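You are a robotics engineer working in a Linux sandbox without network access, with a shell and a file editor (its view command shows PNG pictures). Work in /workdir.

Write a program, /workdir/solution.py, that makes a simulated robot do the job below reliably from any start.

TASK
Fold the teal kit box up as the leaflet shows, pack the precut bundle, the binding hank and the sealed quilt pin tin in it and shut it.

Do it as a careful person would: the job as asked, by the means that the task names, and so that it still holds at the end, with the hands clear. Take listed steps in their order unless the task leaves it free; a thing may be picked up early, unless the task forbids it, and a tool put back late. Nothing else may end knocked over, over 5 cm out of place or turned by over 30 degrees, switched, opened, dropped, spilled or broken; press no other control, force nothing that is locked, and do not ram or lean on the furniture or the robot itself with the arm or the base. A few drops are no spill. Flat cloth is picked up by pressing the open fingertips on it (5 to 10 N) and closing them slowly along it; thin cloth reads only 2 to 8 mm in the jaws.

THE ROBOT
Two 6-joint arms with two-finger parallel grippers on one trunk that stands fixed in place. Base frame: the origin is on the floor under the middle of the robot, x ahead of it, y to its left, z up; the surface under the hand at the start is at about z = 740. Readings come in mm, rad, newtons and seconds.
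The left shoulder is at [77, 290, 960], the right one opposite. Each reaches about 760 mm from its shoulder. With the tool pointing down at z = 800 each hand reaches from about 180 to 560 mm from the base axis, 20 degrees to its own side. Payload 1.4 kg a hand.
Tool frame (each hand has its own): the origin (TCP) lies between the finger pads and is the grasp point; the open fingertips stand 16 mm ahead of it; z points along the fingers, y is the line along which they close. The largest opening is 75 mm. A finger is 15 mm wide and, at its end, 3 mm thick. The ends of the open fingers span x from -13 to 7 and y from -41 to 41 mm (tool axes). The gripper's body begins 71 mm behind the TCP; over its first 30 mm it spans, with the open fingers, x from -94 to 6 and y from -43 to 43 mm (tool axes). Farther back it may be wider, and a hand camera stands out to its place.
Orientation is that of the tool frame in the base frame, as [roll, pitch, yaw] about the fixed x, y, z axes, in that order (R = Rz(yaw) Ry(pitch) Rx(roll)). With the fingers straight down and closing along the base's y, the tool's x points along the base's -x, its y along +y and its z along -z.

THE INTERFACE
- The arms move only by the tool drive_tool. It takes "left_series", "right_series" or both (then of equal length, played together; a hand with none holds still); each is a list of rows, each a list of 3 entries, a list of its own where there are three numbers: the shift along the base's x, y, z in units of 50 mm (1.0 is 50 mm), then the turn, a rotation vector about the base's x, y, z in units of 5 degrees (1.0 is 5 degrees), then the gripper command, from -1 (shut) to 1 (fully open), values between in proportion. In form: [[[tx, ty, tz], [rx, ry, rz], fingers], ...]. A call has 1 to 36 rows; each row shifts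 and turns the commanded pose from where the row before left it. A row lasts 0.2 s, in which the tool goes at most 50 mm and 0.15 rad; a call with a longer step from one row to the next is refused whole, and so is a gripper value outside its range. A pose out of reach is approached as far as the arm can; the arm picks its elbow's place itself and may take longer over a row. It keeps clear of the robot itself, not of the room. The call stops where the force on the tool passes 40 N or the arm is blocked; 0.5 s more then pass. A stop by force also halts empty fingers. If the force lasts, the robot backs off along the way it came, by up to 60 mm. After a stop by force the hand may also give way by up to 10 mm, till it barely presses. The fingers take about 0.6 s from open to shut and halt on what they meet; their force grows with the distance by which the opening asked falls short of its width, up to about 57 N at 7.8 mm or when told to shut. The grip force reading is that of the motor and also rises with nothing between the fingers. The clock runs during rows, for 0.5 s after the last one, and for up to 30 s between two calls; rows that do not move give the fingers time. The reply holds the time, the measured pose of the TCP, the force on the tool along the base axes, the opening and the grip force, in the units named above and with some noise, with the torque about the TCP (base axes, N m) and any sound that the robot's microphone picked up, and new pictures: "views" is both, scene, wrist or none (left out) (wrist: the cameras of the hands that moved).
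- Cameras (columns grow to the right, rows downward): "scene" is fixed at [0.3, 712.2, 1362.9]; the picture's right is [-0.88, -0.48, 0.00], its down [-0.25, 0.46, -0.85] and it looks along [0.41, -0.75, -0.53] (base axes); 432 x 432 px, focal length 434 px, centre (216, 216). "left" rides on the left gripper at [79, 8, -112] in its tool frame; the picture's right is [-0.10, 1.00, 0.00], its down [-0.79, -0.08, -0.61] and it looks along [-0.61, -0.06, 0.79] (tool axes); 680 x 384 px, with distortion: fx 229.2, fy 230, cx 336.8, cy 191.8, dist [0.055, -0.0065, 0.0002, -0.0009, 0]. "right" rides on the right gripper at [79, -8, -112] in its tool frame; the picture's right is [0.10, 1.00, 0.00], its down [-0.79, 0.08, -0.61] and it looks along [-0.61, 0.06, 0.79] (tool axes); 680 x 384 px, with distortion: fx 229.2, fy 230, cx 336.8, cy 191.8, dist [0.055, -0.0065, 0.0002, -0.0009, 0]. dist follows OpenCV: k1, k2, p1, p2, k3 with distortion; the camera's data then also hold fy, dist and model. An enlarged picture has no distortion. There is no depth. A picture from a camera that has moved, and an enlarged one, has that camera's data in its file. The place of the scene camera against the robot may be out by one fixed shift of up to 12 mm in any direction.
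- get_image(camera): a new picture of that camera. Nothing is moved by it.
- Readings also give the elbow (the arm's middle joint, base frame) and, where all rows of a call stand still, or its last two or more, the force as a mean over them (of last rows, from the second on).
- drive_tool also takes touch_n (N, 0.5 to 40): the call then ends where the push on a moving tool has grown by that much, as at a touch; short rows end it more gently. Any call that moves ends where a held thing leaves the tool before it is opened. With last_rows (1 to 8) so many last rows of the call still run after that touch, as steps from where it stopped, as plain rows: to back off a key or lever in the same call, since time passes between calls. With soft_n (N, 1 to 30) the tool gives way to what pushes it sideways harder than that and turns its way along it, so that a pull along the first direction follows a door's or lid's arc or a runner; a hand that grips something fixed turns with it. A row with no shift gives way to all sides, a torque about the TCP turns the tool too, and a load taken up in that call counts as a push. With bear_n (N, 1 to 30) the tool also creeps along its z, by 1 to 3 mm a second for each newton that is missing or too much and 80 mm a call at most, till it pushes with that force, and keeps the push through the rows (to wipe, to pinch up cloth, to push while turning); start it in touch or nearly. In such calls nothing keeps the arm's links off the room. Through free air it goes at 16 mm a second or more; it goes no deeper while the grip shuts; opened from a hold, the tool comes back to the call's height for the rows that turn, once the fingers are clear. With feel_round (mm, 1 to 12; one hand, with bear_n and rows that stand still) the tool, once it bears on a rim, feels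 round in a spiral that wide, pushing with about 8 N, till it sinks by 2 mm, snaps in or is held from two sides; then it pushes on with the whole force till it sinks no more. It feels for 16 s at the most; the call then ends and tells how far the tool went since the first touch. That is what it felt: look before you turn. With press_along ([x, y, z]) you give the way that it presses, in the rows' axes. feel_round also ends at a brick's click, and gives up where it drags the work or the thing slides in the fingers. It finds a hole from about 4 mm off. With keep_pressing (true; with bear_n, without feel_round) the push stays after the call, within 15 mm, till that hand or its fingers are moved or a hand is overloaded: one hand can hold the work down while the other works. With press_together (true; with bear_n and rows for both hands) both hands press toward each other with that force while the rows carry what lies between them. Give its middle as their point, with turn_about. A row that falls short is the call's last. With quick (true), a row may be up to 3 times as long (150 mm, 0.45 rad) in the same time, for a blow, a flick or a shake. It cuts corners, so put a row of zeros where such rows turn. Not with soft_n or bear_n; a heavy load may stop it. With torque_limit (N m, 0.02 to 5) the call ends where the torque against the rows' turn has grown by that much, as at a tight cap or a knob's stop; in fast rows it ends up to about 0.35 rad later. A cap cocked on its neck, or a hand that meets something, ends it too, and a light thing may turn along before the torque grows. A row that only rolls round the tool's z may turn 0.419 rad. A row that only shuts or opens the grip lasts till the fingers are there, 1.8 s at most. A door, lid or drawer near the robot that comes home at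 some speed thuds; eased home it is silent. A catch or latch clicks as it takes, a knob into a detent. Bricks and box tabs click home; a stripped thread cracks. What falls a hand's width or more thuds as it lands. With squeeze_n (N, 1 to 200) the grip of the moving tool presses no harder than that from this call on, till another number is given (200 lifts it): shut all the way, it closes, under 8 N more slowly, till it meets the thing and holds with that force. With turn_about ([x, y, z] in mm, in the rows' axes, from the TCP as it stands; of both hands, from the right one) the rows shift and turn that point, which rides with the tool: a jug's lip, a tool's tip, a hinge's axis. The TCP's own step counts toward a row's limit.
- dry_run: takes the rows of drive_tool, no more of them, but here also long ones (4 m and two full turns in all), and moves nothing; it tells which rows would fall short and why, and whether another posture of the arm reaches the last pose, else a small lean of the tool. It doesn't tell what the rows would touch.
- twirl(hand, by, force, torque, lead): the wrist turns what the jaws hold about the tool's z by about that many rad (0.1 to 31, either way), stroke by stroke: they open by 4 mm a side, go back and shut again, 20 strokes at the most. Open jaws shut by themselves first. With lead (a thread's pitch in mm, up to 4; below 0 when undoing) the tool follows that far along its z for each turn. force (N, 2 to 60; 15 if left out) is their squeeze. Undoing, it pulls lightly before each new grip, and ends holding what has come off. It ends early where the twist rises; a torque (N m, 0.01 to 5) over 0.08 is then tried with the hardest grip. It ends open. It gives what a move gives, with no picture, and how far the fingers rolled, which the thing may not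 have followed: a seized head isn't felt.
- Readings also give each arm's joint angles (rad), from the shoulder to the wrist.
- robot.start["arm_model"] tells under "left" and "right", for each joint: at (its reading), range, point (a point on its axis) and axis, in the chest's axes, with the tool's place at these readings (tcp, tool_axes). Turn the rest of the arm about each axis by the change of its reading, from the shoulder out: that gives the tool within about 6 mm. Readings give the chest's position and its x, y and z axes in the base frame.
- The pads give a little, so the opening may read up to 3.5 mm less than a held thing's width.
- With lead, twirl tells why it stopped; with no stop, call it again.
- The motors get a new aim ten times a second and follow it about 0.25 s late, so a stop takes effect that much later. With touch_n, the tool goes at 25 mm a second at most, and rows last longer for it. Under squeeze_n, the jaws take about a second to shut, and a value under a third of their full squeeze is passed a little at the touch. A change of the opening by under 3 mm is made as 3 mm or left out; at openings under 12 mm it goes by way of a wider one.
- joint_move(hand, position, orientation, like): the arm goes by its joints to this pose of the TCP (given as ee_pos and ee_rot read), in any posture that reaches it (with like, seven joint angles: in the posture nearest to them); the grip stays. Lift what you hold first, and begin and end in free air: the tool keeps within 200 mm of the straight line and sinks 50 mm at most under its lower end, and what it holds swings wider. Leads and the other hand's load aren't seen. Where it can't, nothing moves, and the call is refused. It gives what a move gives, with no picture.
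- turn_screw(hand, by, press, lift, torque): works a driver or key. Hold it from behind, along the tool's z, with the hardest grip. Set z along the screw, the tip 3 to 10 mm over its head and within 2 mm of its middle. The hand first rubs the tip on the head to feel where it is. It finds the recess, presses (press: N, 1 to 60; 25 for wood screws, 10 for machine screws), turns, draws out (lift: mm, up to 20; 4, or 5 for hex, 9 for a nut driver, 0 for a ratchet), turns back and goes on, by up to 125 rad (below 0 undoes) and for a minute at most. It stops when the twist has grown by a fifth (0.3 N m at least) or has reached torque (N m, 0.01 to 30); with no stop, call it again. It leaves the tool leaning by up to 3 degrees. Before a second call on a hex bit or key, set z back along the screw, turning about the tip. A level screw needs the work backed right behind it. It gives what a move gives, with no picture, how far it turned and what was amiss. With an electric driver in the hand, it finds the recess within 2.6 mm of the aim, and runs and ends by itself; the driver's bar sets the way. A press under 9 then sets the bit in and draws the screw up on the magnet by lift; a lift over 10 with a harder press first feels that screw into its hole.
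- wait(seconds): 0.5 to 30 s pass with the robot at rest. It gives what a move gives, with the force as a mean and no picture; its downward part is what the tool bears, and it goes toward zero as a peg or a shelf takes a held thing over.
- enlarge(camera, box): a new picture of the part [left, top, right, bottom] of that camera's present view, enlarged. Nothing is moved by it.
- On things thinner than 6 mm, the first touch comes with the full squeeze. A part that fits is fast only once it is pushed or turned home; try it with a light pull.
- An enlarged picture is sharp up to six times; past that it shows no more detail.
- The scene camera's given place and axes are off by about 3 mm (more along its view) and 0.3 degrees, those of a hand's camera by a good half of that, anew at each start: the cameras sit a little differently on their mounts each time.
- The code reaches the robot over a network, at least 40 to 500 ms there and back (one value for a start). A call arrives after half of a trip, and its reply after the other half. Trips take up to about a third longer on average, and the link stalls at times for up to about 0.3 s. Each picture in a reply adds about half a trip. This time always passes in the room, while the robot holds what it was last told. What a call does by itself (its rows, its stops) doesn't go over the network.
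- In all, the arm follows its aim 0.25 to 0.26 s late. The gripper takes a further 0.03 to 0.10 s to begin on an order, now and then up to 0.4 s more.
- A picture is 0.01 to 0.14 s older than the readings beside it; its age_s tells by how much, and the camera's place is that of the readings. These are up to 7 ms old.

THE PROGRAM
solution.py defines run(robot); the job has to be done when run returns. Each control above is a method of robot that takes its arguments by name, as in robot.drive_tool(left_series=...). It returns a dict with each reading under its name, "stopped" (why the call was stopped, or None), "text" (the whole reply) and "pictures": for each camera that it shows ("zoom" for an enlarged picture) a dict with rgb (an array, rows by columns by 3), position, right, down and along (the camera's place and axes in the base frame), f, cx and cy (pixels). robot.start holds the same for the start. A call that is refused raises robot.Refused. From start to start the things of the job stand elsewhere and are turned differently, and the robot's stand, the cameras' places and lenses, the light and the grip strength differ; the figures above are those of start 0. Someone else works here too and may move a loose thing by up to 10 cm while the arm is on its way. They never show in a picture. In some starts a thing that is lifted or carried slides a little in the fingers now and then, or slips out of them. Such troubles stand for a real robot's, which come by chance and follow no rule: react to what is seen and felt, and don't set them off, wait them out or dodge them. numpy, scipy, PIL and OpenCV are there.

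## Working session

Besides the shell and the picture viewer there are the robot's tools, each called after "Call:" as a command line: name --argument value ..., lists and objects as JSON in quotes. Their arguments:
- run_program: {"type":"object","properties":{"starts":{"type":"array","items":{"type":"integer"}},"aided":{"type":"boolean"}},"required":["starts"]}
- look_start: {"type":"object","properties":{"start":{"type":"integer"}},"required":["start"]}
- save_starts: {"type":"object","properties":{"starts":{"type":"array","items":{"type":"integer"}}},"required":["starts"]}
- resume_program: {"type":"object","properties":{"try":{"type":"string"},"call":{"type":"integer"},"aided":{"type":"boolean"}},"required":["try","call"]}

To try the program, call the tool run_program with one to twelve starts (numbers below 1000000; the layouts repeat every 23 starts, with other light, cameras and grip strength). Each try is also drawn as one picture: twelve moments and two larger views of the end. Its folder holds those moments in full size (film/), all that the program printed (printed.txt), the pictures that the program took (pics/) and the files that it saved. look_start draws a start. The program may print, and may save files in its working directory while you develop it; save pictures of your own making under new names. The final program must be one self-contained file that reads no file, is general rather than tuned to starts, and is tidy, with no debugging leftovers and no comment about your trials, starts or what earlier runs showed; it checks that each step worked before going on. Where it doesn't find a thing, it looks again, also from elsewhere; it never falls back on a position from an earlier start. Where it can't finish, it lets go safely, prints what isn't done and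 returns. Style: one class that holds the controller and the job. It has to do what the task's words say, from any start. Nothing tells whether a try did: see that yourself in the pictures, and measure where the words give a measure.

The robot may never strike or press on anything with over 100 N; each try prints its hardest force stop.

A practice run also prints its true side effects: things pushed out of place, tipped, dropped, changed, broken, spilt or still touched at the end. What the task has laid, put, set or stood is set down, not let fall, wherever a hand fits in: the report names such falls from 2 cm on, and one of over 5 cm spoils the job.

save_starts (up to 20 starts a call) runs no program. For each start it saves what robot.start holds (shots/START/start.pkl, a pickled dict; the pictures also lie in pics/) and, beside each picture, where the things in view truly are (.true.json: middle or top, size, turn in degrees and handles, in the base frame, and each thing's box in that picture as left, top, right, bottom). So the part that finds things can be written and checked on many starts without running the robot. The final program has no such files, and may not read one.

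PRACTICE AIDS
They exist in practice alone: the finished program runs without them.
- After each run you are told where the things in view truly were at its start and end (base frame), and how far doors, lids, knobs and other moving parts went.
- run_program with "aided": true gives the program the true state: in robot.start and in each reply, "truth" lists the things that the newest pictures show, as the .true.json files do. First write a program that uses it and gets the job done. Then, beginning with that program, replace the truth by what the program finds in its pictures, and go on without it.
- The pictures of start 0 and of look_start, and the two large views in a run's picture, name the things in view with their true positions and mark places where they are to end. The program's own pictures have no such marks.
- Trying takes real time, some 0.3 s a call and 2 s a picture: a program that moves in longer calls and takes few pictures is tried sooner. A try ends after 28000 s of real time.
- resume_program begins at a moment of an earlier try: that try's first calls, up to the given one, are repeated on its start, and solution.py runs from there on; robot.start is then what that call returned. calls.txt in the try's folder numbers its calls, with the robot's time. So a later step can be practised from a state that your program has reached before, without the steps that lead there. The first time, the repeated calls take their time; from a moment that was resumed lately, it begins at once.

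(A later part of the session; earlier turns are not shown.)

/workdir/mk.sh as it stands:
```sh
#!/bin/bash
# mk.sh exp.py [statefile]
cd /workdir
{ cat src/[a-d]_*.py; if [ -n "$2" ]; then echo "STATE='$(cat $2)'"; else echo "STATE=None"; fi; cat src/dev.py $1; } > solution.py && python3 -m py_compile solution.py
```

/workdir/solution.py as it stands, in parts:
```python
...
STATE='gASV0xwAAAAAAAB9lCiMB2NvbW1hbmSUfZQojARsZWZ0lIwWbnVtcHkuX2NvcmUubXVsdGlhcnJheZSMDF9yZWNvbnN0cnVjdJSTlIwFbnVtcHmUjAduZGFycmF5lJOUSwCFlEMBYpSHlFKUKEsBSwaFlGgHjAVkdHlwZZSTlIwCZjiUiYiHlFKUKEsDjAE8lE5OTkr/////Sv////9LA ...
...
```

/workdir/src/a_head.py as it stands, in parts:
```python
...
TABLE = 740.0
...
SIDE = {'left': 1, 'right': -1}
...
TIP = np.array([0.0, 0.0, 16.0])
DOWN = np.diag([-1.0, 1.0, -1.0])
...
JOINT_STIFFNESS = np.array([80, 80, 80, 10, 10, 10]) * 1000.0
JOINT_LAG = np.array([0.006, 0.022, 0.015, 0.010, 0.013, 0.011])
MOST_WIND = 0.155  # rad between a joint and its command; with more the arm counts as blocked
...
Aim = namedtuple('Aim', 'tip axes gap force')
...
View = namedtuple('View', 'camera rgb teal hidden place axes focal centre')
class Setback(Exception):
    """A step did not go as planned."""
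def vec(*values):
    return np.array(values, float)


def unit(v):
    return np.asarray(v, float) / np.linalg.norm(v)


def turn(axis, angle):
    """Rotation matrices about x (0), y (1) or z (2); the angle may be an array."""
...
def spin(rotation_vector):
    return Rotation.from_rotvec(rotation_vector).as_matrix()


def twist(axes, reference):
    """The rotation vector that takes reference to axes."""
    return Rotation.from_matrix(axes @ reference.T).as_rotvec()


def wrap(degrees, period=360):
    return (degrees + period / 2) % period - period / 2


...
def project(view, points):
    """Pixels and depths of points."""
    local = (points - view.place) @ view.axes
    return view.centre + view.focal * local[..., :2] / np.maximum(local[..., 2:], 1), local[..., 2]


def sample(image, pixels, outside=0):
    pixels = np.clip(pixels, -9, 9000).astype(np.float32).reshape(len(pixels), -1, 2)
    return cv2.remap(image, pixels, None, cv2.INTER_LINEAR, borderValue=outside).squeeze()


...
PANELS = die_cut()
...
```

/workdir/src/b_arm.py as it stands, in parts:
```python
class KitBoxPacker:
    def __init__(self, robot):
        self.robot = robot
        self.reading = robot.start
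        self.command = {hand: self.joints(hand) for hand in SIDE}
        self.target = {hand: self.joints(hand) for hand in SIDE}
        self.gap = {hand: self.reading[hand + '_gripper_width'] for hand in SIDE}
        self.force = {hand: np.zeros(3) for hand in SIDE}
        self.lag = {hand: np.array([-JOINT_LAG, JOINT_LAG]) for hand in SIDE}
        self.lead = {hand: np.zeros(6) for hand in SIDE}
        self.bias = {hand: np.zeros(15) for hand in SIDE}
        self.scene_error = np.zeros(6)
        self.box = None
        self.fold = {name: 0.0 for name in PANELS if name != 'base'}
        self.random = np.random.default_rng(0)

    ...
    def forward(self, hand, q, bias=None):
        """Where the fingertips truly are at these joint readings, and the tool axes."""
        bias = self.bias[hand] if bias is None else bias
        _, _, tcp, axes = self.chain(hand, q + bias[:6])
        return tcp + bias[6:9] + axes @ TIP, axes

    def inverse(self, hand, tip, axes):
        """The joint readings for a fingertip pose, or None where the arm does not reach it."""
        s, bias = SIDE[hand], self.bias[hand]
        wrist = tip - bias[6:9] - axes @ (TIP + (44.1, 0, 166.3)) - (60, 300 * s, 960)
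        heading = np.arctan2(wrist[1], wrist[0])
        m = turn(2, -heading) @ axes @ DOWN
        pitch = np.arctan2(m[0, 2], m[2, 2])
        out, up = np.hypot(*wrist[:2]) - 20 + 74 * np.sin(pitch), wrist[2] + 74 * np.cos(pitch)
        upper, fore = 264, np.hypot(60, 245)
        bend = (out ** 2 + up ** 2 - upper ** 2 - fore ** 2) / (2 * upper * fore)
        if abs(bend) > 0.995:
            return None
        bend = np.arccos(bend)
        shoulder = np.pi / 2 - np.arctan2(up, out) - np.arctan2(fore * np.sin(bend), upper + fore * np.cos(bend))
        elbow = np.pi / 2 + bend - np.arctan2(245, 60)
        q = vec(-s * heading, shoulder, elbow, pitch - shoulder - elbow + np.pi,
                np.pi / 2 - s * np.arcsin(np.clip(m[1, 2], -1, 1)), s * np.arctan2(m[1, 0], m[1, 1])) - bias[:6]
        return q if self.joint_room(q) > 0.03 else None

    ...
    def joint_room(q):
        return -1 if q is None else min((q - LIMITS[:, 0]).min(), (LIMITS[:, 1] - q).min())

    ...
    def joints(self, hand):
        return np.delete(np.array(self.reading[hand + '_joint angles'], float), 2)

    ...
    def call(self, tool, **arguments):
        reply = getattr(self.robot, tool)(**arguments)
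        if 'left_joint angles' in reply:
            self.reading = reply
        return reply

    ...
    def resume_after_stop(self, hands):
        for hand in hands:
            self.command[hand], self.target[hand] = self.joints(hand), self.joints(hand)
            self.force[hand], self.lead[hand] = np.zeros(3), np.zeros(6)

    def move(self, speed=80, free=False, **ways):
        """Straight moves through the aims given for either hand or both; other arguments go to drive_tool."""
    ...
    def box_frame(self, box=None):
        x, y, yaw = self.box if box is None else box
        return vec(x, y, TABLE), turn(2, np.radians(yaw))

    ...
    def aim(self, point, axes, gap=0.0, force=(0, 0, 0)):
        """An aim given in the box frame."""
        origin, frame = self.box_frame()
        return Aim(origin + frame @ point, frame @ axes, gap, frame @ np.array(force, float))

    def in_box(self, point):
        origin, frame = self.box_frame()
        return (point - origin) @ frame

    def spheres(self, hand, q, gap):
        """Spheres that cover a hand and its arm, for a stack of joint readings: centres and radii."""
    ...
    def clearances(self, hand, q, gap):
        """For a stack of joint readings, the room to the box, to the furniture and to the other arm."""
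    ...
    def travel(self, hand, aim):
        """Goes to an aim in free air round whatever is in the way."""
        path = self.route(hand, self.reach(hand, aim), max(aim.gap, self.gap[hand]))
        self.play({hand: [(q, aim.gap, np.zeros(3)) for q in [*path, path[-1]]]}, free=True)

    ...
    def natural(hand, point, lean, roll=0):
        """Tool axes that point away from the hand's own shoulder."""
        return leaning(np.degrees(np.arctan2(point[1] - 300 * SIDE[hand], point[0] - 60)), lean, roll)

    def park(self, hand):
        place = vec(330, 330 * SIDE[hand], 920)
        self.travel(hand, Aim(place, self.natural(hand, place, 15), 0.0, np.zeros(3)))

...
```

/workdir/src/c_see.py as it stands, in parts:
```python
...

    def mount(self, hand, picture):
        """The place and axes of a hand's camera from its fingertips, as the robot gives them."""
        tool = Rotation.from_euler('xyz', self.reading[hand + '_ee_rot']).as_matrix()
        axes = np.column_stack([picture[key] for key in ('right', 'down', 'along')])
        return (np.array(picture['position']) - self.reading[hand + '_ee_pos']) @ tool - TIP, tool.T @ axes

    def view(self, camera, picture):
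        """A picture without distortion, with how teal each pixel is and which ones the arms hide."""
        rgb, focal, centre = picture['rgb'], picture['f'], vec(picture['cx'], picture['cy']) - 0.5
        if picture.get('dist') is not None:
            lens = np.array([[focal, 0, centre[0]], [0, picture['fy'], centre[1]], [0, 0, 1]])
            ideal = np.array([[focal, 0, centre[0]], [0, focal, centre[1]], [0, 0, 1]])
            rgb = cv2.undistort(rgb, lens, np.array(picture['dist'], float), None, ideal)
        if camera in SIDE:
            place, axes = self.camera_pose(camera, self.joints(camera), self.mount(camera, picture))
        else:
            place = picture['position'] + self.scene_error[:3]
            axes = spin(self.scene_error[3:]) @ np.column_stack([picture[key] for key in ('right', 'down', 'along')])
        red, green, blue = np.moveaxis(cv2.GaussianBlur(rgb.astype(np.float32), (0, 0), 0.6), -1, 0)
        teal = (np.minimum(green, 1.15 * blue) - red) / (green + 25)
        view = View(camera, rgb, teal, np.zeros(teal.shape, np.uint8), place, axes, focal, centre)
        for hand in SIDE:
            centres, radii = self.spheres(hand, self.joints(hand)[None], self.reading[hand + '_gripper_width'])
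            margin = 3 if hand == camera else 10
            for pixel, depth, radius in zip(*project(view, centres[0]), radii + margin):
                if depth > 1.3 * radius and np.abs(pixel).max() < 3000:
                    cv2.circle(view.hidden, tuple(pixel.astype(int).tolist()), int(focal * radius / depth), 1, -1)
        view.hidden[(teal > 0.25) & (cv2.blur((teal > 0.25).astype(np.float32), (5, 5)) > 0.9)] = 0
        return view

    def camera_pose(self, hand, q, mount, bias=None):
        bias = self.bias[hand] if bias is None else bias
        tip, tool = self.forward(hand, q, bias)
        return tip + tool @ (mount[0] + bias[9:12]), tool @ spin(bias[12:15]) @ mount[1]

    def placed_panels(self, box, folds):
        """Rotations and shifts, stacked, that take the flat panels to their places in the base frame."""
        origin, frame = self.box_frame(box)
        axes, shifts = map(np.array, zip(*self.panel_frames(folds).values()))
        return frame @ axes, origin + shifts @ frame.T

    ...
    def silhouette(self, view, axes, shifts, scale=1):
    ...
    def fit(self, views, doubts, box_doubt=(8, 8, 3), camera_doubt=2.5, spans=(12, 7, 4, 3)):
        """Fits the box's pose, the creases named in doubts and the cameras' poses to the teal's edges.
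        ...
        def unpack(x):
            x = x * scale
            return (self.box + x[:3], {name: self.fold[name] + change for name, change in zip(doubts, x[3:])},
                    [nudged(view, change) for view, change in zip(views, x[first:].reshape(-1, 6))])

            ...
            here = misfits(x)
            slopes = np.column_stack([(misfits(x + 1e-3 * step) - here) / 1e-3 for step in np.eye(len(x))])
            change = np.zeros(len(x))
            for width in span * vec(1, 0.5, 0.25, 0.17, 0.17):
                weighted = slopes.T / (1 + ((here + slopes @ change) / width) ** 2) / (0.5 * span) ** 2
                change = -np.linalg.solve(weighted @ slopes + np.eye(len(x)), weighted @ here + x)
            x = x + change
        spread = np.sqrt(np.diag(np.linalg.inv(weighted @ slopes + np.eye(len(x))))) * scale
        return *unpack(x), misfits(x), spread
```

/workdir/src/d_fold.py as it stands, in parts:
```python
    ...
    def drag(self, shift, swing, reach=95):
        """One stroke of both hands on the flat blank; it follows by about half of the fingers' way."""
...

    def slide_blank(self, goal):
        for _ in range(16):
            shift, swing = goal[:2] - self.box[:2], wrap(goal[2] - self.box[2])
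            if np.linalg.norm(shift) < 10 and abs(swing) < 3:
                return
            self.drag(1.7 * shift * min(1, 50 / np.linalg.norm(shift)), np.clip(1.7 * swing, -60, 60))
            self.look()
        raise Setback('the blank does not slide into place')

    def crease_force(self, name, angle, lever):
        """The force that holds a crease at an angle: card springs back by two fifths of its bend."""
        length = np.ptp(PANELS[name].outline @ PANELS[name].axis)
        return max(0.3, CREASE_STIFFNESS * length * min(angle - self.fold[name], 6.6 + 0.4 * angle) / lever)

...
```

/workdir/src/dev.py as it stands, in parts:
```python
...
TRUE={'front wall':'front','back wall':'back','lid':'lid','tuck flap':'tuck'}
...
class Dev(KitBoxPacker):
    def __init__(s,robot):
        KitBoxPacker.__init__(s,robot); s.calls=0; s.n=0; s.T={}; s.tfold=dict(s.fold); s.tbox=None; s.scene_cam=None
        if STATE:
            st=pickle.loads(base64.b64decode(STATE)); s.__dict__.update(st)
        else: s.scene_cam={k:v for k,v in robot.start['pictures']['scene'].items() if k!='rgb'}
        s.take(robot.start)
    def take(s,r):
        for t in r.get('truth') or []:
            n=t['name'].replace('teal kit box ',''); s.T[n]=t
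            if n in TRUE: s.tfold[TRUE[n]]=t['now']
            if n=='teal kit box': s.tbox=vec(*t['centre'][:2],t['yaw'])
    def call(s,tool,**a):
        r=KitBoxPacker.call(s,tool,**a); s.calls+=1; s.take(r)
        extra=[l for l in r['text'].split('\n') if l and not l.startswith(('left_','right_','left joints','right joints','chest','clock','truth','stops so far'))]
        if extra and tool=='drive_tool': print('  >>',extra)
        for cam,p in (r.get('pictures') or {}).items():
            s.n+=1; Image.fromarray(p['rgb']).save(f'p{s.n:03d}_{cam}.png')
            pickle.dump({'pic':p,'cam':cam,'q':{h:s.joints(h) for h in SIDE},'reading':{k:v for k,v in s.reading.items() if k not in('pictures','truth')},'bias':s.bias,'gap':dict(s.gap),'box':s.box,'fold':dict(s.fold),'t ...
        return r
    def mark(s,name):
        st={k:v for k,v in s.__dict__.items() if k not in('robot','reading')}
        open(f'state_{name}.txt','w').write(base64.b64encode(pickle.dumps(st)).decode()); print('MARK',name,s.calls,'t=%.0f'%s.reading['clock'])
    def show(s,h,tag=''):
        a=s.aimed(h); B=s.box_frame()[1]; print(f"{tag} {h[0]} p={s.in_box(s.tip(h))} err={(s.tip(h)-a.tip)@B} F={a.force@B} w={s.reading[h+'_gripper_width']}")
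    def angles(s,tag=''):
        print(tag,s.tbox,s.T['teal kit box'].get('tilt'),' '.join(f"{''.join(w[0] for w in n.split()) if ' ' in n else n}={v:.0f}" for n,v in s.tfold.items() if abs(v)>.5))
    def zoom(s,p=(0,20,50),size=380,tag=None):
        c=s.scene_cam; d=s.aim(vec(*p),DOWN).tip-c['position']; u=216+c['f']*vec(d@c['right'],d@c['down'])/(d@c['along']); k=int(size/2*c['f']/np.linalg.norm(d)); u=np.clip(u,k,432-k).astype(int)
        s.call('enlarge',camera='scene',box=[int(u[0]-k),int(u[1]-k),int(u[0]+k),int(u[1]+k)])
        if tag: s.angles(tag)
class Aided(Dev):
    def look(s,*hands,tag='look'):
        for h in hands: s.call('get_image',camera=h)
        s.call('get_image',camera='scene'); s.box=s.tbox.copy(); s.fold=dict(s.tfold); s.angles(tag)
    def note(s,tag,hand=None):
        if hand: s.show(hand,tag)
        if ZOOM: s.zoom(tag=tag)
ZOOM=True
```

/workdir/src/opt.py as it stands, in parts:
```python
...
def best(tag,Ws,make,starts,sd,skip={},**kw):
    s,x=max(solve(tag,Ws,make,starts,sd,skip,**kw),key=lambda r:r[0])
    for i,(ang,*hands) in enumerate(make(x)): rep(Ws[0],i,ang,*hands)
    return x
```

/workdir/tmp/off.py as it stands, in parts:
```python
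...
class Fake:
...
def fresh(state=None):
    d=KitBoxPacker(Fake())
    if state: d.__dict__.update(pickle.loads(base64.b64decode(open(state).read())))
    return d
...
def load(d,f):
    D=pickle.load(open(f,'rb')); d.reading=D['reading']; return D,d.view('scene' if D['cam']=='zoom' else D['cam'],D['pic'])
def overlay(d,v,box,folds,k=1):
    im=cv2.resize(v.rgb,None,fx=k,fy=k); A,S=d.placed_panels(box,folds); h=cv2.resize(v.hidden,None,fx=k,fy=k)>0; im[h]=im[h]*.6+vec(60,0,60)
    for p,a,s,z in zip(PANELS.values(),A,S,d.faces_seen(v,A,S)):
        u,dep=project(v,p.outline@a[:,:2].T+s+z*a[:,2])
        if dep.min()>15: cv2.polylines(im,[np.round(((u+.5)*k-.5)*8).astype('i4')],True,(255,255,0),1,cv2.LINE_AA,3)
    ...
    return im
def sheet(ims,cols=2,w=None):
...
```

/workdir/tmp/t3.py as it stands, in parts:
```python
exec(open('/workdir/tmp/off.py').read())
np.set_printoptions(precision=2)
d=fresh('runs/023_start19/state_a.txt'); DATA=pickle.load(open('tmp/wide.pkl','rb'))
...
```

```bash
cd /workdir
python3 - <<'E'
s=open('src/a_head.py').read()
s=s.replace("JOINT_LAG = np.array([0.006, 0.022, 0.015, 0.010, 0.013, 0.011])","""JOINT_LAG = np.array([0.009, 0.023, 0.015, 0.010, 0.015, 0.013])
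BACKLASH = np.array([0.003, 0.001, 0.0, 0.0, 0.002, 0.002])
BIAS_DOUBT = np.repeat([0.06, 12, 0.012, 1.5, 0.003], [6, 3, 1, 3, 3])  # joint zeros, shift, scale, camera place and turn""")
s=s.replace("Rotation.from_matrix(axes @ reference.T)","Rotation.from_matrix(axes @ np.swapaxes(reference, -1, -2))")
open('src/a_head.py','w').write(s)
s=open('src/b_arm.py').read()
s=s.replace("""        self.command = {hand: self.joints(hand) for hand in SIDE}
""","""        self.lead = {hand: np.zeros(6) for hand in SIDE}
        self.command = {hand: self.joints(hand) for hand in SIDE}
""").replace("""        self.lead = {hand: np.zeros(6) for hand in SIDE}
        self.bias = {hand: np.zeros(15) for hand in SIDE}
        self.scene_error = np.zeros(6)
""","""        self.bias = {hand: np.zeros(len(BIAS_DOUBT)) for hand in SIDE}
""")
s=s.replace("return tcp + bias[6:9] + axes @ TIP, axes","return tcp + bias[6:9] + bias[9] * (tcp - (400, 0, 800)) + axes @ TIP, axes")
s=s.replace("""        wrist = tip - bias[6:9] - axes @ (TIP + (44.1, 0, 166.3)) - (60, 300 * s, 960)
""","""        tcp = tip - axes @ TIP - bias[6:9]
        wrist = tcp - bias[9] * (tcp - (400, 0, 800)) - axes @ (44.1, 0, 166.3) - (60, 300 * s, 960)
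""")
s=s.replace("return np.delete(np.array(self.reading[hand + '_joint angles'], float), 2)","return np.delete(np.array(self.reading[hand + '_joint angles'], float), 2) - BACKLASH * np.sign(self.lead[hand])")
s=s.replace("""            self.command[hand], self.target[hand] = self.joints(hand), self.joints(hand)
            self.force[hand], self.lead[hand] = np.zeros(3), np.zeros(6)
""","""            self.force[hand], self.lead[hand] = np.zeros(3), np.zeros(6)
            self.command[hand], self.target[hand] = self.joints(hand), self.joints(hand)
""")
s=s.replace("""        place = vec(330, 330 * SIDE[hand], 920)
        self.travel(hand, Aim(place, self.natural(hand, place, 15), 0.0, np.zeros(3)))""","""        \"\"\"Takes a hand to its own side, from where its camera overlooks the table.\"\"\"
        place = vec(440, 250 * SIDE[hand], 970)
        self.travel(hand, Aim(place, self.natural(hand, place, 48), 0.0, np.zeros(3)))""")
open('src/b_arm.py','w').write(s)
s=open('src/c_see.py').read()
a=s.index("    def view(self"); b=s.index("    def placed_panels")
s=s[:a]+'''    def camera_pose(self, hand, q, bias=None):
        bias = self.bias[hand] if bias is None else bias
        tip, tool = self.forward(hand, q, bias)
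        return tip + tool @ (self.mounts[hand][0] + bias[10:13]), tool @ spin(bias[13:]) @ self.mounts[hand][1]

    def see(self, *cameras):
        return [self.view(camera, self.call('get_image', camera=camera)['pictures'][camera]) for camera in cameras]

    def view(self, camera, picture):
        """A picture without distortion, with how teal each pixel is and which ones the arms hide."""
        rgb, focal, centre = picture['rgb'], picture['f'], vec(picture['cx'], picture['cy']) - 0.5
        hidden = np.zeros(rgb.shape[:2], np.uint8)
        if picture.get('dist') is not None:
            ideal = np.array([[focal, 0, centre[0]], [0, focal, centre[1]], [0, 0, 1]])
            lens = ideal * [[1], [1], [1]] + np.diag([0, picture['fy'] - focal, 0])
            rgb, inside = (cv2.undistort(image, lens, np.array(picture['dist'], float), None, ideal) for image in (rgb, hidden + 9))
            hidden = cv2.dilate((inside < 9).astype(np.uint8), np.ones((5, 5)))
        if camera in SIDE:
            place, axes = self.camera_pose(camera, self.joints(camera))
        else:
            place, axes = np.array(picture['position']), np.column_stack([picture[key] for key in ('right', 'down', 'along')])
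        red, green, blue = np.moveaxis(cv2.GaussianBlur(rgb.astype(np.float32), (0, 0), 0.6), -1, 0)
        teal = (np.minimum(green, 1.15 * blue) - red) / (green + 25)
        view, arms = View(camera, rgb, teal, hidden, place, axes, focal, centre), np.zeros_like(hidden)
        for hand in SIDE:
            centres, radii = self.spheres(hand, self.joints(hand)[None], self.reading[hand + '_gripper_width'])
            for pixel, depth, radius in zip(*project(view, centres[0]), radii + (8 if hand == camera else 14)):
                if depth > 1.3 * radius and np.abs(pixel).max() < 3000:
                    cv2.circle(arms, tuple(pixel.astype(int).tolist()), int(focal * radius / depth), 1, -1)
        hidden[(arms > 0) & (teal < 0.2)] = 1
        return view

'''+s[b:]
s=s.replace("lens = ideal * [[1], [1], [1]] + np.diag","lens = ideal + np.diag")
s=s.replace("""        return *unpack(x), misfits(x), spread
""","""        return *unpack(x), misfits(x), spread

    @staticmethod
    def evidence(view):
        \"\"\"For each pixel: 1 where it shows the card, -1 where it does not and 0 where that is unknown.\"\"\"
        return np.clip((view.teal - 0.17) / 0.06, -1, 1) * (view.hidden == 0)

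    def search(self, views, doubts, box_doubt):
        \"\"\"Tries out poses and creases, one at a time, for the silhouette that covers the teal best.\"\"\"
        shrunk = [cv2.resize(self.evidence(view), None, fx=0.25, fy=0.25, interpolation=cv2.INTER_AREA) for view in views]
        start, scale = np.r_[self.box, [self.fold[name] for name in doubts]], np.r_[box_doubt, list(doubts.values())]

        def cover(x):
            placed = self.placed_panels(x[:3], dict(zip(doubts, x[3:])))
            return sum((self.silhouette(view, *placed, 4) * image).sum() for view, image in zip(views, shrunk)) \\
                - 2 * (((x - start) / scale) ** 2).sum()

        x = start
        for share in (3, 2, 1, 0.5):
            for step in np.diag(scale)[np.argsort(-np.r_[0, 0, 0, scale[3:]], kind='stable')]:
                x = max((x + t * step for t in np.linspace(-share, share, 13 if share > 1 else 7)), key=cover)
        self.box = x[:3]
        self.fold.update(zip(doubts, x[3:]))

    def find_blank(self, views):
        \"\"\"Slides and turns the flat blank's shape over the teal as it lies on the table.\"\"\"
        cell, half = 5, 60
        grid = np.stack(np.meshgrid(np.arange(-30, 1000, cell), np.arange(-650, 650, cell), TABLE + 3.0), -1)[:, :, 0]
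        teal = 0
        for view in views:
            pixel, depth = project(view, grid)
            teal = teal + sample(self.evidence(view), pixel) * (depth > 30)
        found = []
        for yaw in range(-180, 180, 4):
            shape = np.zeros((2 * half + 1,) * 2, np.float32)
            for panel in PANELS.values():
                cv2.fillPoly(shape, [np.round(panel.outline @ turn(2, np.radians(yaw))[:2, :2].T / cell + half).astype(np.int32)], 1)
            _, score, _, (column, row) = cv2.minMaxLoc(cv2.matchTemplate(teal.astype(np.float32), shape, cv2.TM_CCORR))
            found.append((score / shape.sum(), *grid[row + half, column + half, :2], yaw))
        if max(found)[0] < 0.3:
            raise Setback('the blank is not to be seen')
        self.box = np.array(max(found)[1:])

    def survey_poses(self, hand, count):
        \"\"\"Postures of an arm, as unlike as may be, in which its camera sees the blank from near by.\"\"\"
        middle, options = self.aim(vec(0, 50, 0), DOWN).tip, []
        for _ in range(4000):
            tip = self.random.uniform((280, -100, 815), (590, 240, 890)) * (1, SIDE[hand], 1)
            axes = turn(2, self.random.uniform(-1.3, 1.3)) @ self.natural(hand, tip, *self.random.uniform((0, -100), (58, 100)))
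            sight = unit(middle - tip - axes @ self.mounts[hand][0])
            if sight @ axes @ self.mounts[hand][1] @ unit((0, -0.2, 1)) > 0.88 and sight[2] < -0.55:
                q = self.inverse(hand, tip, axes)
                if self.joint_room(q) > 0.12 and self.clearances(hand, q[None], 0).min() > 35:
                    options.append(q)
        poses = sorted(options, key=lambda q: self.camera_pose(hand, q)[1][2, 2])[:1]
        while 0 < len(poses) < count:
            poses.append(max(options, key=lambda q: min(np.linalg.norm((q - p) * (3, 3, 3, 1.5, 1.5, 1)) for p in poses)))
        return poses[:1] + sorted(poses[1:], key=lambda q: q[5])

    def calibrate(self):
        \"\"\"Learns how each arm's true pose differs from its readings, from pictures of the flat blank.\"\"\"
        guess, sightings = self.box.copy(), {hand: [] for hand in SIDE}
        scale = np.r_[7, 7, 1, BIAS_DOUBT, BIAS_DOUBT]

        def misfits(x):
            origin, frame = self.box_frame(guess + x[:3] * scale[:3])
            rows = [np.zeros((0, 6))]
            for hand, bias in zip(SIDE, (x * scale)[3:].reshape(2, -1)):
                if sightings[hand]:
                    q, places, axes = map(np.array, zip(*sightings[hand]))
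                    place, turned = self.camera_pose(hand, q, bias)
                    swing = twist(frame @ axes, turned)
                    rows.append(np.hstack([origin + places @ frame.T - place + np.cross(swing, 150 * turned[..., 2]), 200 * swing]))
            return np.concatenate(rows)

        x = np.zeros(len(scale))
        for hand in SIDE:
            for q in self.survey_poses(hand, 11):
                self.travel(hand, Aim(*self.forward(hand, q), 0.0, np.zeros(3)))
                views = self.see(hand)
                self.search(views, {}, (15, 15, 4))
                _, _, (view,), errors, spread = self.fit(views, {}, (0.01,) * 3, 25, (20, 14, 10, 7, 4, 3, 3))
                if (np.abs(errors) < 1).sum() > max(90, 0.75 * len(errors)):
                    sightings[hand].append((self.joints(hand), self.in_box(view.place), self.box_frame()[1].T @ view.axes))
                    x = least_squares(lambda x: np.r_[misfits(x).ravel(), x], x, loss='soft_l1', f_scale=1.5, max_nfev=8).x
                    self.bias = dict(zip(SIDE, (x * scale)[3:].reshape(2, -1)))
                self.box = guess + x[:3] * scale[:3]
            self.park(hand)
        errors = np.linalg.norm(misfits(x), axis=1)
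        self.log('calibrated', [len(s) for s in sightings.values()], np.sort(errors), self.box, self.bias)
        if min(map(len, sightings.values())) < 6 or np.percentile(errors, 80) > 5:
            raise Setback('the pictures of the blank do not agree')
""")
open('src/c_see.py','w').write(s)
s=open('src/b_arm.py').read()
s=s.replace("""        self.box = None
""","""        self.mounts = {hand: self.mount(hand) for hand in SIDE}
        self.box = None
""")
open('src/b_arm.py','w').write(s)
s=open('src/c_see.py').read()
s=s.replace("""    def mount(self, hand, picture):
        \"\"\"The place and axes of a hand's camera from its fingertips, as the robot gives them.\"\"\"
""","""    def mount(self, hand):
        \"\"\"The place and axes of a hand's camera from its fingertips, as the robot gives them.\"\"\"
        picture = (self.robot.start.get('pictures') or {}).get(hand) or self.call('get_image', camera=hand)['pictures'][hand]
""")
open('src/c_see.py','w').write(s)
s=open('src/dev.py').read()
s=s.replace("""        KitBoxPacker.__init__(s,robot); s.calls=0; s.n=0; s.T={}; s.tfold=dict(s.fold); s.tbox=None; s.scene_cam=None
        if STATE:
            st=pickle.loads(base64.b64decode(STATE)); s.__dict__.update(st)
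        else: s.scene_cam={k:v for k,v in robot.start['pictures']['scene'].items() if k!='rgb'}
        s.take(robot.start)
""","""        s.calls=0; s.n=0; s.T={}; s.tfold={}; s.tbox=None; s.scene_cam=None
        if STATE:
            s.robot=robot; s.reading=robot.start; s.__dict__.update(pickle.loads(base64.b64decode(STATE)))
        else:
            KitBoxPacker.__init__(s,robot); s.tfold=dict(s.fold); s.scene_cam={k:v for k,v in robot.start['pictures']['scene'].items() if k!='rgb'}
        s.take(robot.start)
    def log(s,*a): print(*a)
""").replace("'bias':s.bias,","'bias':dict(s.bias),'lead':{h:v.copy() for h,v in s.lead.items()},'mounts':s.mounts,")
open('src/dev.py','w').write(s)
s=open('tmp/off.py').read()
s=s.replace("d.reading=D['reading']; return","d.reading=D['reading']; d.__dict__.update({k:D[k] for k in ('bias','lead','mounts') if k in D and 'lead' in D}); return")
s=s.replace("d=KitBoxPacker(Fake())","d=KitBoxPacker(Fake()); d.log=print")
open('tmp/off.py','w').write(s)
E
cat > tmp/t5.py <<'E'
exec(open('/workdir/tmp/off.py').read())
import json,time
for n in range(23):
    Fake.start=pickle.load(open(f'shots/{n}/start.pkl','rb')); d=fresh(); T=json.load(open(glob.glob(f'shots/{n}/pics/*scene*.true.json')[0])); T=T if isinstance(T,list) else T['things']
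    t=[vec(*a['centre'][:2],a['yaw']) for a in T if a['name']=='teal kit box']
    vs=[d.view(c,p) for c,p in Fake.start['pictures'].items()]; t0=time.time()
    try: d.find_blank(vs)
    except Setback as e: print(n,e); continue
    t1=time.time(); P=[len(d.survey_poses(h,11)) for h in SIDE]
    print(n,t and t[0],t and d.box-t[0],P,'%.1f %.1f'%(t1-t0,time.time()-t1))
E
python3 tmp/t5.py
```

```text
0 [469. -41. -78.] [11. -9. -2.] [11, 11] 0.2 2.7
1 [ 333.  -12. -104.] [ 2. -3.  0.] [11, 11] 0.2 2.5
2 [470.  -6. 171.] [ 5. -4.  1.] [11, 11] 0.1 2.9
3 [492. -56. -29.] [13.  6.  1.] [11, 11] 0.1 2.8
4 [ 378.  -37. -101.] [ 7. 12. -3.] [11, 11] 0.2 3.1
5 [ 494. -114.   47.] [ 1. -1.  1.] [11, 11] 0.2 2.8
6 [556. -23. 128.] [-1.  3.  0.] [11, 11] 0.2 2.9
7 [374. -50. -73.] [-4.  5.  1.] [11, 11] 0.1 3.0
8 [ 428. -149.  -54.] [ 2. -6. -2.] [11, 11] 0.2 2.4
9 [433.  20. -77.] [12. -5.  1.] [11, 11] 0.2 3.0
10 [395. -17. -10.] [-10.  -8.  -2.] [11, 11] 0.1 2.8
11 [453.  14. -39.] [-3.  1. -1.] [11, 11] 0.2 3.0
12 [ 442. -181.  -71.] [  3. -14.   3.] [11, 11] 0.2 2.0
13 [494.  54. -36.] [ 1. -9.  0.] [11, 11] 0.2 2.7
14 [500.  75.  89.] [ 5. 10. -1.] [11, 11] 0.2 2.9
15 [357. -57. -82.] [-2. -3.  2.] [11, 11] 0.2 2.8
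16 [ 426.  -43. -122.] [ 9. -7. -2.] [11, 11] 0.2 3.0
17 [ 351.   81. -112.] [-1. -1.  0.] [11, 11] 0.2 2.8
18 [405. -23. -66.] [5. 3. 2.] [11, 11] 0.2 3.2
19 [463. -45. -81.] [-13.  -5.   1.] [11, 11] 0.2 3.0
20 [362.  67. -93.] [ 3. 13.  1.] [11, 11] 0.2 2.9
21 [ 434. -104.  -74.] [-4. -6.  2.] [11, 11] 0.2 2.6
22 [ 440. -160.  -67.] [ 5. -5. -1.] [11, 11] 0.2 2.2
```

```bash
cd /workdir && cat >> src/c_see.py <<'E'

    def look(self, *cameras, box=(6, 6, 2), doubts=None):
        """Brings the pose of the box and its creases up to date; doubts says how far off they may be."""
        views, doubts = self.see(*cameras), doubts or {}
        self.search(views, {name: doubt for name, doubt in doubts.items() if doubt > 4}, box)
        self.box, folds, views, errors, spread = self.fit(views, doubts, box, 1.5, (8, 5, 3, 3))
        self.fold.update(folds)
        self.log('  seen', len(errors), (np.abs(errors) < 1).mean().round(2), spread[:3 + len(doubts)])
        return views
E
python3 - <<'E'
s=open('src/d_fold.py').read()
a=s.index("    def slide_blank"); b=s.index("    def crease_force")
s=s[:a]+'''    def slide_blank(self, goal):
        for _ in range(16):
            shift, swing = goal[:2] - self.box[:2], wrap(goal[2] - self.box[2])
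            way = np.linalg.norm(shift)
            if way < 12 and abs(swing) < 4:
                return
            shift, swing = shift * min(1, 50 / way), np.clip(swing, -32, 32)
            self.drag(shift * (1.7 + 8 / max(way, 8)), swing * (1.7 + 4 / max(abs(swing), 3)))
            self.box = self.box + (*shift, swing)
            self.look('left', 'right', box=(12, 12, 6))
        raise Setback('the blank does not slide into place')

'''+s[b:]
open('src/d_fold.py','w').write(s)
s=open('src/dev.py').read()
a=s.index("class Aided")
s=s[:a]+'''class Aided(Dev):
    def look(s,*cams,**k):
        v=KitBoxPacker.look(s,*cams,**k); ds=k.get('doubts') or {}
        print('look',s.box,s.tbox is not None and s.box-s.tbox,' '.join(f"{abbr(n)}={s.fold[n]:.0f}/{s.tfold[n]:.0f}" for n in s.fold if n in ds or abs(s.fold[n]-s.tfold[n])>5))
        if CHEAT:
            for n in s.fold:
                if abs(s.fold[n]-s.tfold[n])>CHEAT and n in s.fresh: s.fold[n]=s.tfold[n]
        return v
    def note(s,tag,hand=None):
        if hand: s.show(hand,tag)
        if ZOOM: s.zoom(tag=tag)
def abbr(n): return ''.join(w[0] for w in n.split()) if ' ' in n else n
ZOOM=True; CHEAT=0
'''
s=s.replace("""        for t in r.get('truth') or []:
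""","""        if r.get('truth') and r.get('pictures'): s.fresh={TRUE.get(t['name'].replace('teal kit box ','')) for t in r['truth']}|getattr(s,'fresh',set())
        elif not r.get('pictures'): s.fresh=set()
        for t in r.get('truth') or []:
""")
s=s.replace("""f"{''.join(w[0] for w in n.split()) if ' ' in n else n}={v:.0f}" for""","""f"{abbr(n)}={v:.0f}{'' if n in s.fresh else '?'}" for""")
open('src/dev.py','w').write(s)
E
cat > src/e1.py <<'E'
def run(robot):
    d=Aided(robot)
    d.find_blank([d.view(c,p) for c,p in robot.start['pictures'].items()]); print(d.box)
    for h in SIDE: d.park(h)
    views=d.see('left','right','scene'); d.find_blank(views); print(d.box)
    d.box=d.fit(views[2:],{},(10,10,4),0.1)[0]; print(d.box,d.tbox)
    d.calibrate(); d.mark('cal')
    d.slide_blank(vec(430,-20,-45))
    d.mark('a')
E
./mk.sh src/e1.py
```

```text
(no output)
```

Call:
run_program --starts '[19]' --aided true

```text
start 19: the program ran to its end; ended at 158 s after 72 calls; force stops 0; side effects: none; picture: runs/025_start19/film.png
truly, at the start (base frame, mm): teal kit box middle [463.0, -45.0, 741.0], turned -81.0 degrees; precut bundle middle [567.0, -341.0, 749.0], turned 65.0 degrees; teal kit box inside top [466.0, -44.0, 743.0], turned -81.0 degrees; binding hank middle [555.0, 411.0, 748.0], turned -178.0 degrees; sealed quilt pin tin middle [630.0, -224.0, 748.0], turned -167.0 degrees; teal kit box left front ear middle [357.0, 61.0, 741.0], turned to -0.0 degrees (shut 90.0, open 0.0); teal kit box left wall top middle [437.0, 113.0, 741.0], turned to 0.0 degrees (shut 90.0, open 0.0); teal kit box left inner wall middle [432.0, 144.0, 741.0], turned to 0.0 degrees (shut 90.0, open 0.0); teal kit box left outer wall middle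 [442.0, 81.0, 741.0], turned to -0.0 degrees (shut 90.0, open 0.0); teal kit box right front ear middle [396.0, -178.0, 741.0], turned to -0.0 degrees (shut 90.0, open 0.0); teal kit box front wall middle [376.0, -59.0, 741.0], turned to 0.0 degrees (shut 90.0, open 0.0); teal kit box left back ear middle [529.0, 88.0, 741.0], turned to 0.0 degrees (shut 90.0, open 0.0); teal kit box right outer wall middle [483.0, -171.0, 741.0], turned to -0.0 degrees (shut 90.0, open 0.0); teal kit box right wall top middle [488.0, -203.0, 741.0], turned to 0.0 degrees (shut 90.0, open 0.0); teal kit box right inner wall middle [493.0, -234.0, 741.0], turned to 0.0 degrees (shut 90.0, open 0.0); teal kit box back wall middle [550.0, -31.0, 741.0], turned to -0.0 degrees (shut 90.0, open 0.0)
truly, at the end (base frame, mm): teal kit box middle [421.0, -15.0, 742.0], turned -46.0 degrees; precut bundle middle [567.0, -341.0, 749.0], turned 65.0 degrees; teal kit box inside top [424.0, -12.0, 743.0], turned -46.0 degrees; binding hank middle [555.0, 411.0, 748.0], turned -178.0 degrees; sealed quilt pin tin middle [630.0, -224.0, 748.0], turned -167.0 degrees; teal kit box left back ear middle [399.0, 133.0, 742.0], turned to 0.1 degrees (shut 90.0, open 0.0); teal kit box right front ear middle [444.0, -162.0, 742.0], turned to 0.0 degrees (shut 90.0, open 0.0); teal kit box front wall middle [359.0, -76.0, 742.0], turned to -0.0 degrees (shut 90.0, open 0.0); teal kit box back wall middle [484.0, 47.0, 742.0], turned to -0.0 degrees (shut 90.0, open 0.0); teal kit box left outer wall middle [332.0, 77.0, 742.0], turned to 0.0 degrees (shut 90.0, open 0.0); teal kit box right outer wall middle [511.0, -106.0, 742.0], turned to 0.0 degrees (shut 90.0, open 0.0); teal kit box left wall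 top middle [310.0, 100.0, 742.0], turned to -0.0 degrees (shut 90.0, open 0.0); teal kit box left lid wing middle [471.0, 186.0, 742.0], turned to 0.0 degrees (shut 90.0, open 0.0); teal kit box right wall top middle [533.0, -129.0, 742.0], turned to -0.0 degrees (shut 90.0, open 0.0); teal kit box lid middle [546.0, 108.0, 742.0], turned to 0.0 degrees (shut 90.0, open 0.0); teal kit box left inner wall middle [287.0, 122.0, 742.0], turned to 0.0 degrees (shut 90.0, open 0.0)
truly, parts that move: teal kit box left front ear turns from 90 (shut) to 0 (open) degrees: -0 at the start, -0 to -0 on the way, 0 at the end; teal kit box left wall top turns from 90 (shut) to 0 (open) degrees: 0 at the start, 0 to 0 on the way, -0 at the end; teal kit box left inner wall turns from 90 (shut) to 0 (open) degrees: 0 at the start, 0 to 0 on the way, 0 at the end; teal kit box left outer wall turns from 90 (shut) to 0 (open) degrees: -0 at the start, -0 to -0 on the way, 0 at the end; teal kit box right front ear turns from 90 (shut) to 0 (open) degrees: -0 at the start, -0 to -0 on the way, 0 at the end; teal kit box front wall turns from 90 (shut) to 0 (open) degrees: 0 at the start, 0 to 0 on the way, -0 at the end; teal kit box left back ear turns from 90 (shut) to 0 (open) degrees: 0 at the start, 0 to 0.1 on the way, 0.1 at the end; teal kit box right outer wall turns from 90 (shut) to 0 (open) degrees: -0 at the start, -0 to -0 on the way, 0 at the end
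[450. -50. -80.]
[425. -35. -88.]
[457.8 -45.4 -80.6] [463. -45. -81.]
calibrated [11, 11] [ 0.8  0.8  0.9  1.2  1.5  1.5  1.7  1.9  1.9  2.   2.1  2.2  2.2  3.2  3.3  3.6  4.2  4.5  5.5 13.4 45.3 49.3] [467.  -46.7 -80.7] {'left': array([  0. ,   0. ,   0. ,  -0.1,   0. ,   0. , -10.2,  -0.6,   4.7,  -0. ,  -1.5,   1.5,   0.3,  -0. ,  -0. ,  -0. ]), 'right': array([ -0. ,  -0. ,   0. ,  -0.1,   0. ,  -0.1, -14.6,   4.6,   2.1,  -0. ,   0.1,  -0.1,   0.3,   0. ,   0. ,  -0. ])}
MARK cal 51 t=126
  seen 365 0.95 [1.1 1.1 0.2]
look [416.   -3.1 -45.3] [ 4.  -1.1 -0.3] 
  seen 372 0.93 [1.1 1.1 0.2]
look [443.3 -29.  -44.2] [ 5.3 -2.  -0.2] 
  seen 374 0.94 [1.1 1.1 0.2]
look [427.  -15.8 -45.5] [ 6.  -0.8  0.5] 
MARK a 72 t=157
```

```bash
cd /workdir && cat > tmp/t6.py <<'E'
exec(open('/workdir/tmp/off.py').read())
d=fresh('runs/025_start19/state_cal.txt'); B=dict(d.bias); box=d.box.copy(); ims=[]
for f in sorted(glob.glob('runs/025_start19/p*t.pkl'))[:24]:
    D=pickle.load(open(f,'rb')); d.reading=D['reading']; d.lead=D['lead']; d.bias=B; d.box=box; v=d.view(D['cam'],D['pic'])
    _,_,(w,),res,sp=d.fit([v],{},(1e-3,)*3,30,(12,7,4,3,3))
    print(f[-13:-4],len(res),'%.2f'%((abs(res)<1).mean()),w.place-v.place,np.degrees(twist(w.axes,v.axes)),sp[3:6],D['box'])
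    ims.append(overlay(d,v,box,{}))
sheet(ims,4,340)
E
python3 tmp/t6.py
```

```text
p001_left 144 0.99 [-3.  -2.   2.7] [0.  0.2 0.3] [5.6 4.9 4.7] [450. -50. -80.]
002_right 139 0.96 [-0.1 -0.7  2.7] [-0.2 -0.3  0.1] [4.2 5.2 3.1] [450. -50. -80.]
p004_left 178 0.95 [-1.3 -0.6 -1.3] [ 0.2 -0.1  0.1] [0.8 1.2 0.8] [457.8 -45.4 -80.6]
p005_left 218 0.96 [-1.1  0.2 -0.6] [-0.  -0.1  0.1] [1.  0.7 1.4] [460.6 -46.2 -80.7]
p006_left 87 0.64 [ 23.4   2.4 -12.6] [-3.9  1.8 -1.7] [6.8 6.5 2.8] [461.9 -45.4 -81. ]
p007_left 134 1.00 [-0.6 -0.   1.4] [0.4 0.  0.1] [0.9 2.  4.1] [459.5 -42.  -81. ]
p008_left 188 0.98 [0.7 0.5 0.4] [-0.1  0.1 -0. ] [1.3 0.8 1.8] [460.9 -42.4 -81.2]
p009_left 146 0.95 [-0.7 -1.   1.5] [-0.   0.3  0.3] [0.8 0.6 1.9] [460.  -43.6 -80.8]
p010_left 167 0.94 [-4.   0.6 -1.8] [-0.  -0.1  0. ] [1.2 2.1 0.9] [461.1 -43.7 -80.8]
p011_left 199 1.00 [ 0.6 -0.1  1.4] [-0.1 -0.1  0.2] [0.6 1.5 2.2] [462.1 -44.9 -80.6]
p012_left 147 0.90 [ 0.7  0.1 -1.3] [ 0.   0.1 -0. ] [0.9 1.3 1. ] [462.2 -45.3 -80.5]
p013_left 204 1.00 [ 0.2 -0.6  0.2] [ 0.1 -0.1  0.1] [0.4 2.1 1.3] [462.2 -45.3 -80.5]
p014_left 226 0.95 [ 0.   0.7 -1.4] [ 0.1 -0.4 -0.1] [1.  1.8 0.9] [462.2 -45.3 -80.5]
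015_right 230 0.97 [-0.4  1.3 -1.1] [-0.2  0.1  0.2] [1.  0.8 0.7] [462.2 -45.3 -80.5]
016_right 187 0.89 [0.2 0.3 0.3] [-0.1  0.2 -0. ] [0.9 0.7 0.8] [462.7 -45.1 -80.6]
017_right 188 0.95 [-3.6  0.6 10.6] [ 0.5 -2.5 -0.1] [1.1 0.9 0.9] [466.6 -45.  -80.2]
018_right 138 0.99 [ 0.   2.9 -0.5] [-0.2 -0.1 -0. ] [1.3 2.6 3.4] [465.  -46.3 -80.3]
019_right 175 0.99 [-0.2 -0.5 -2.3] [-0.5  0.1 -0. ] [1.  1.4 1.9] [466.8 -46.6 -80.1]
020_right 140 0.97 [-4.7  0.4  0.9] [-0.3  0.1 -0.3] [1.9 0.7 1.9] [467.5 -46.  -80.2]
021_right 187 0.99 [ 0.5 -0.8  0.1] [-0.2 -0.1 -0.1] [0.7 1.6 1.6] [467.6 -46.2 -80.1]
022_right 182 0.95 [-2.2 -2.3 -3.1] [-0.2  0.   0.1] [0.6 1.6 0.5] [467.5 -45.6 -80.3]
023_right 178 0.99 [ 1.1 -0.1  3.2] [ 0.1  0.1 -0.1] [0.7 1.5 2.9] [467.8 -45.5 -80.3]
024_right 254 1.00 [-1.  -0.5 -1.3] [-0.3  0.   0.2] [0.6 1.2 1.3] [467.9 -45.4 -80.3]
025_right 19 0.89 [ 4.7 -2.6  2.1] [-1.5 -4.3 -2.9] [23.4  6.1 14.7] [467.9 -45.3 -80.3]
```

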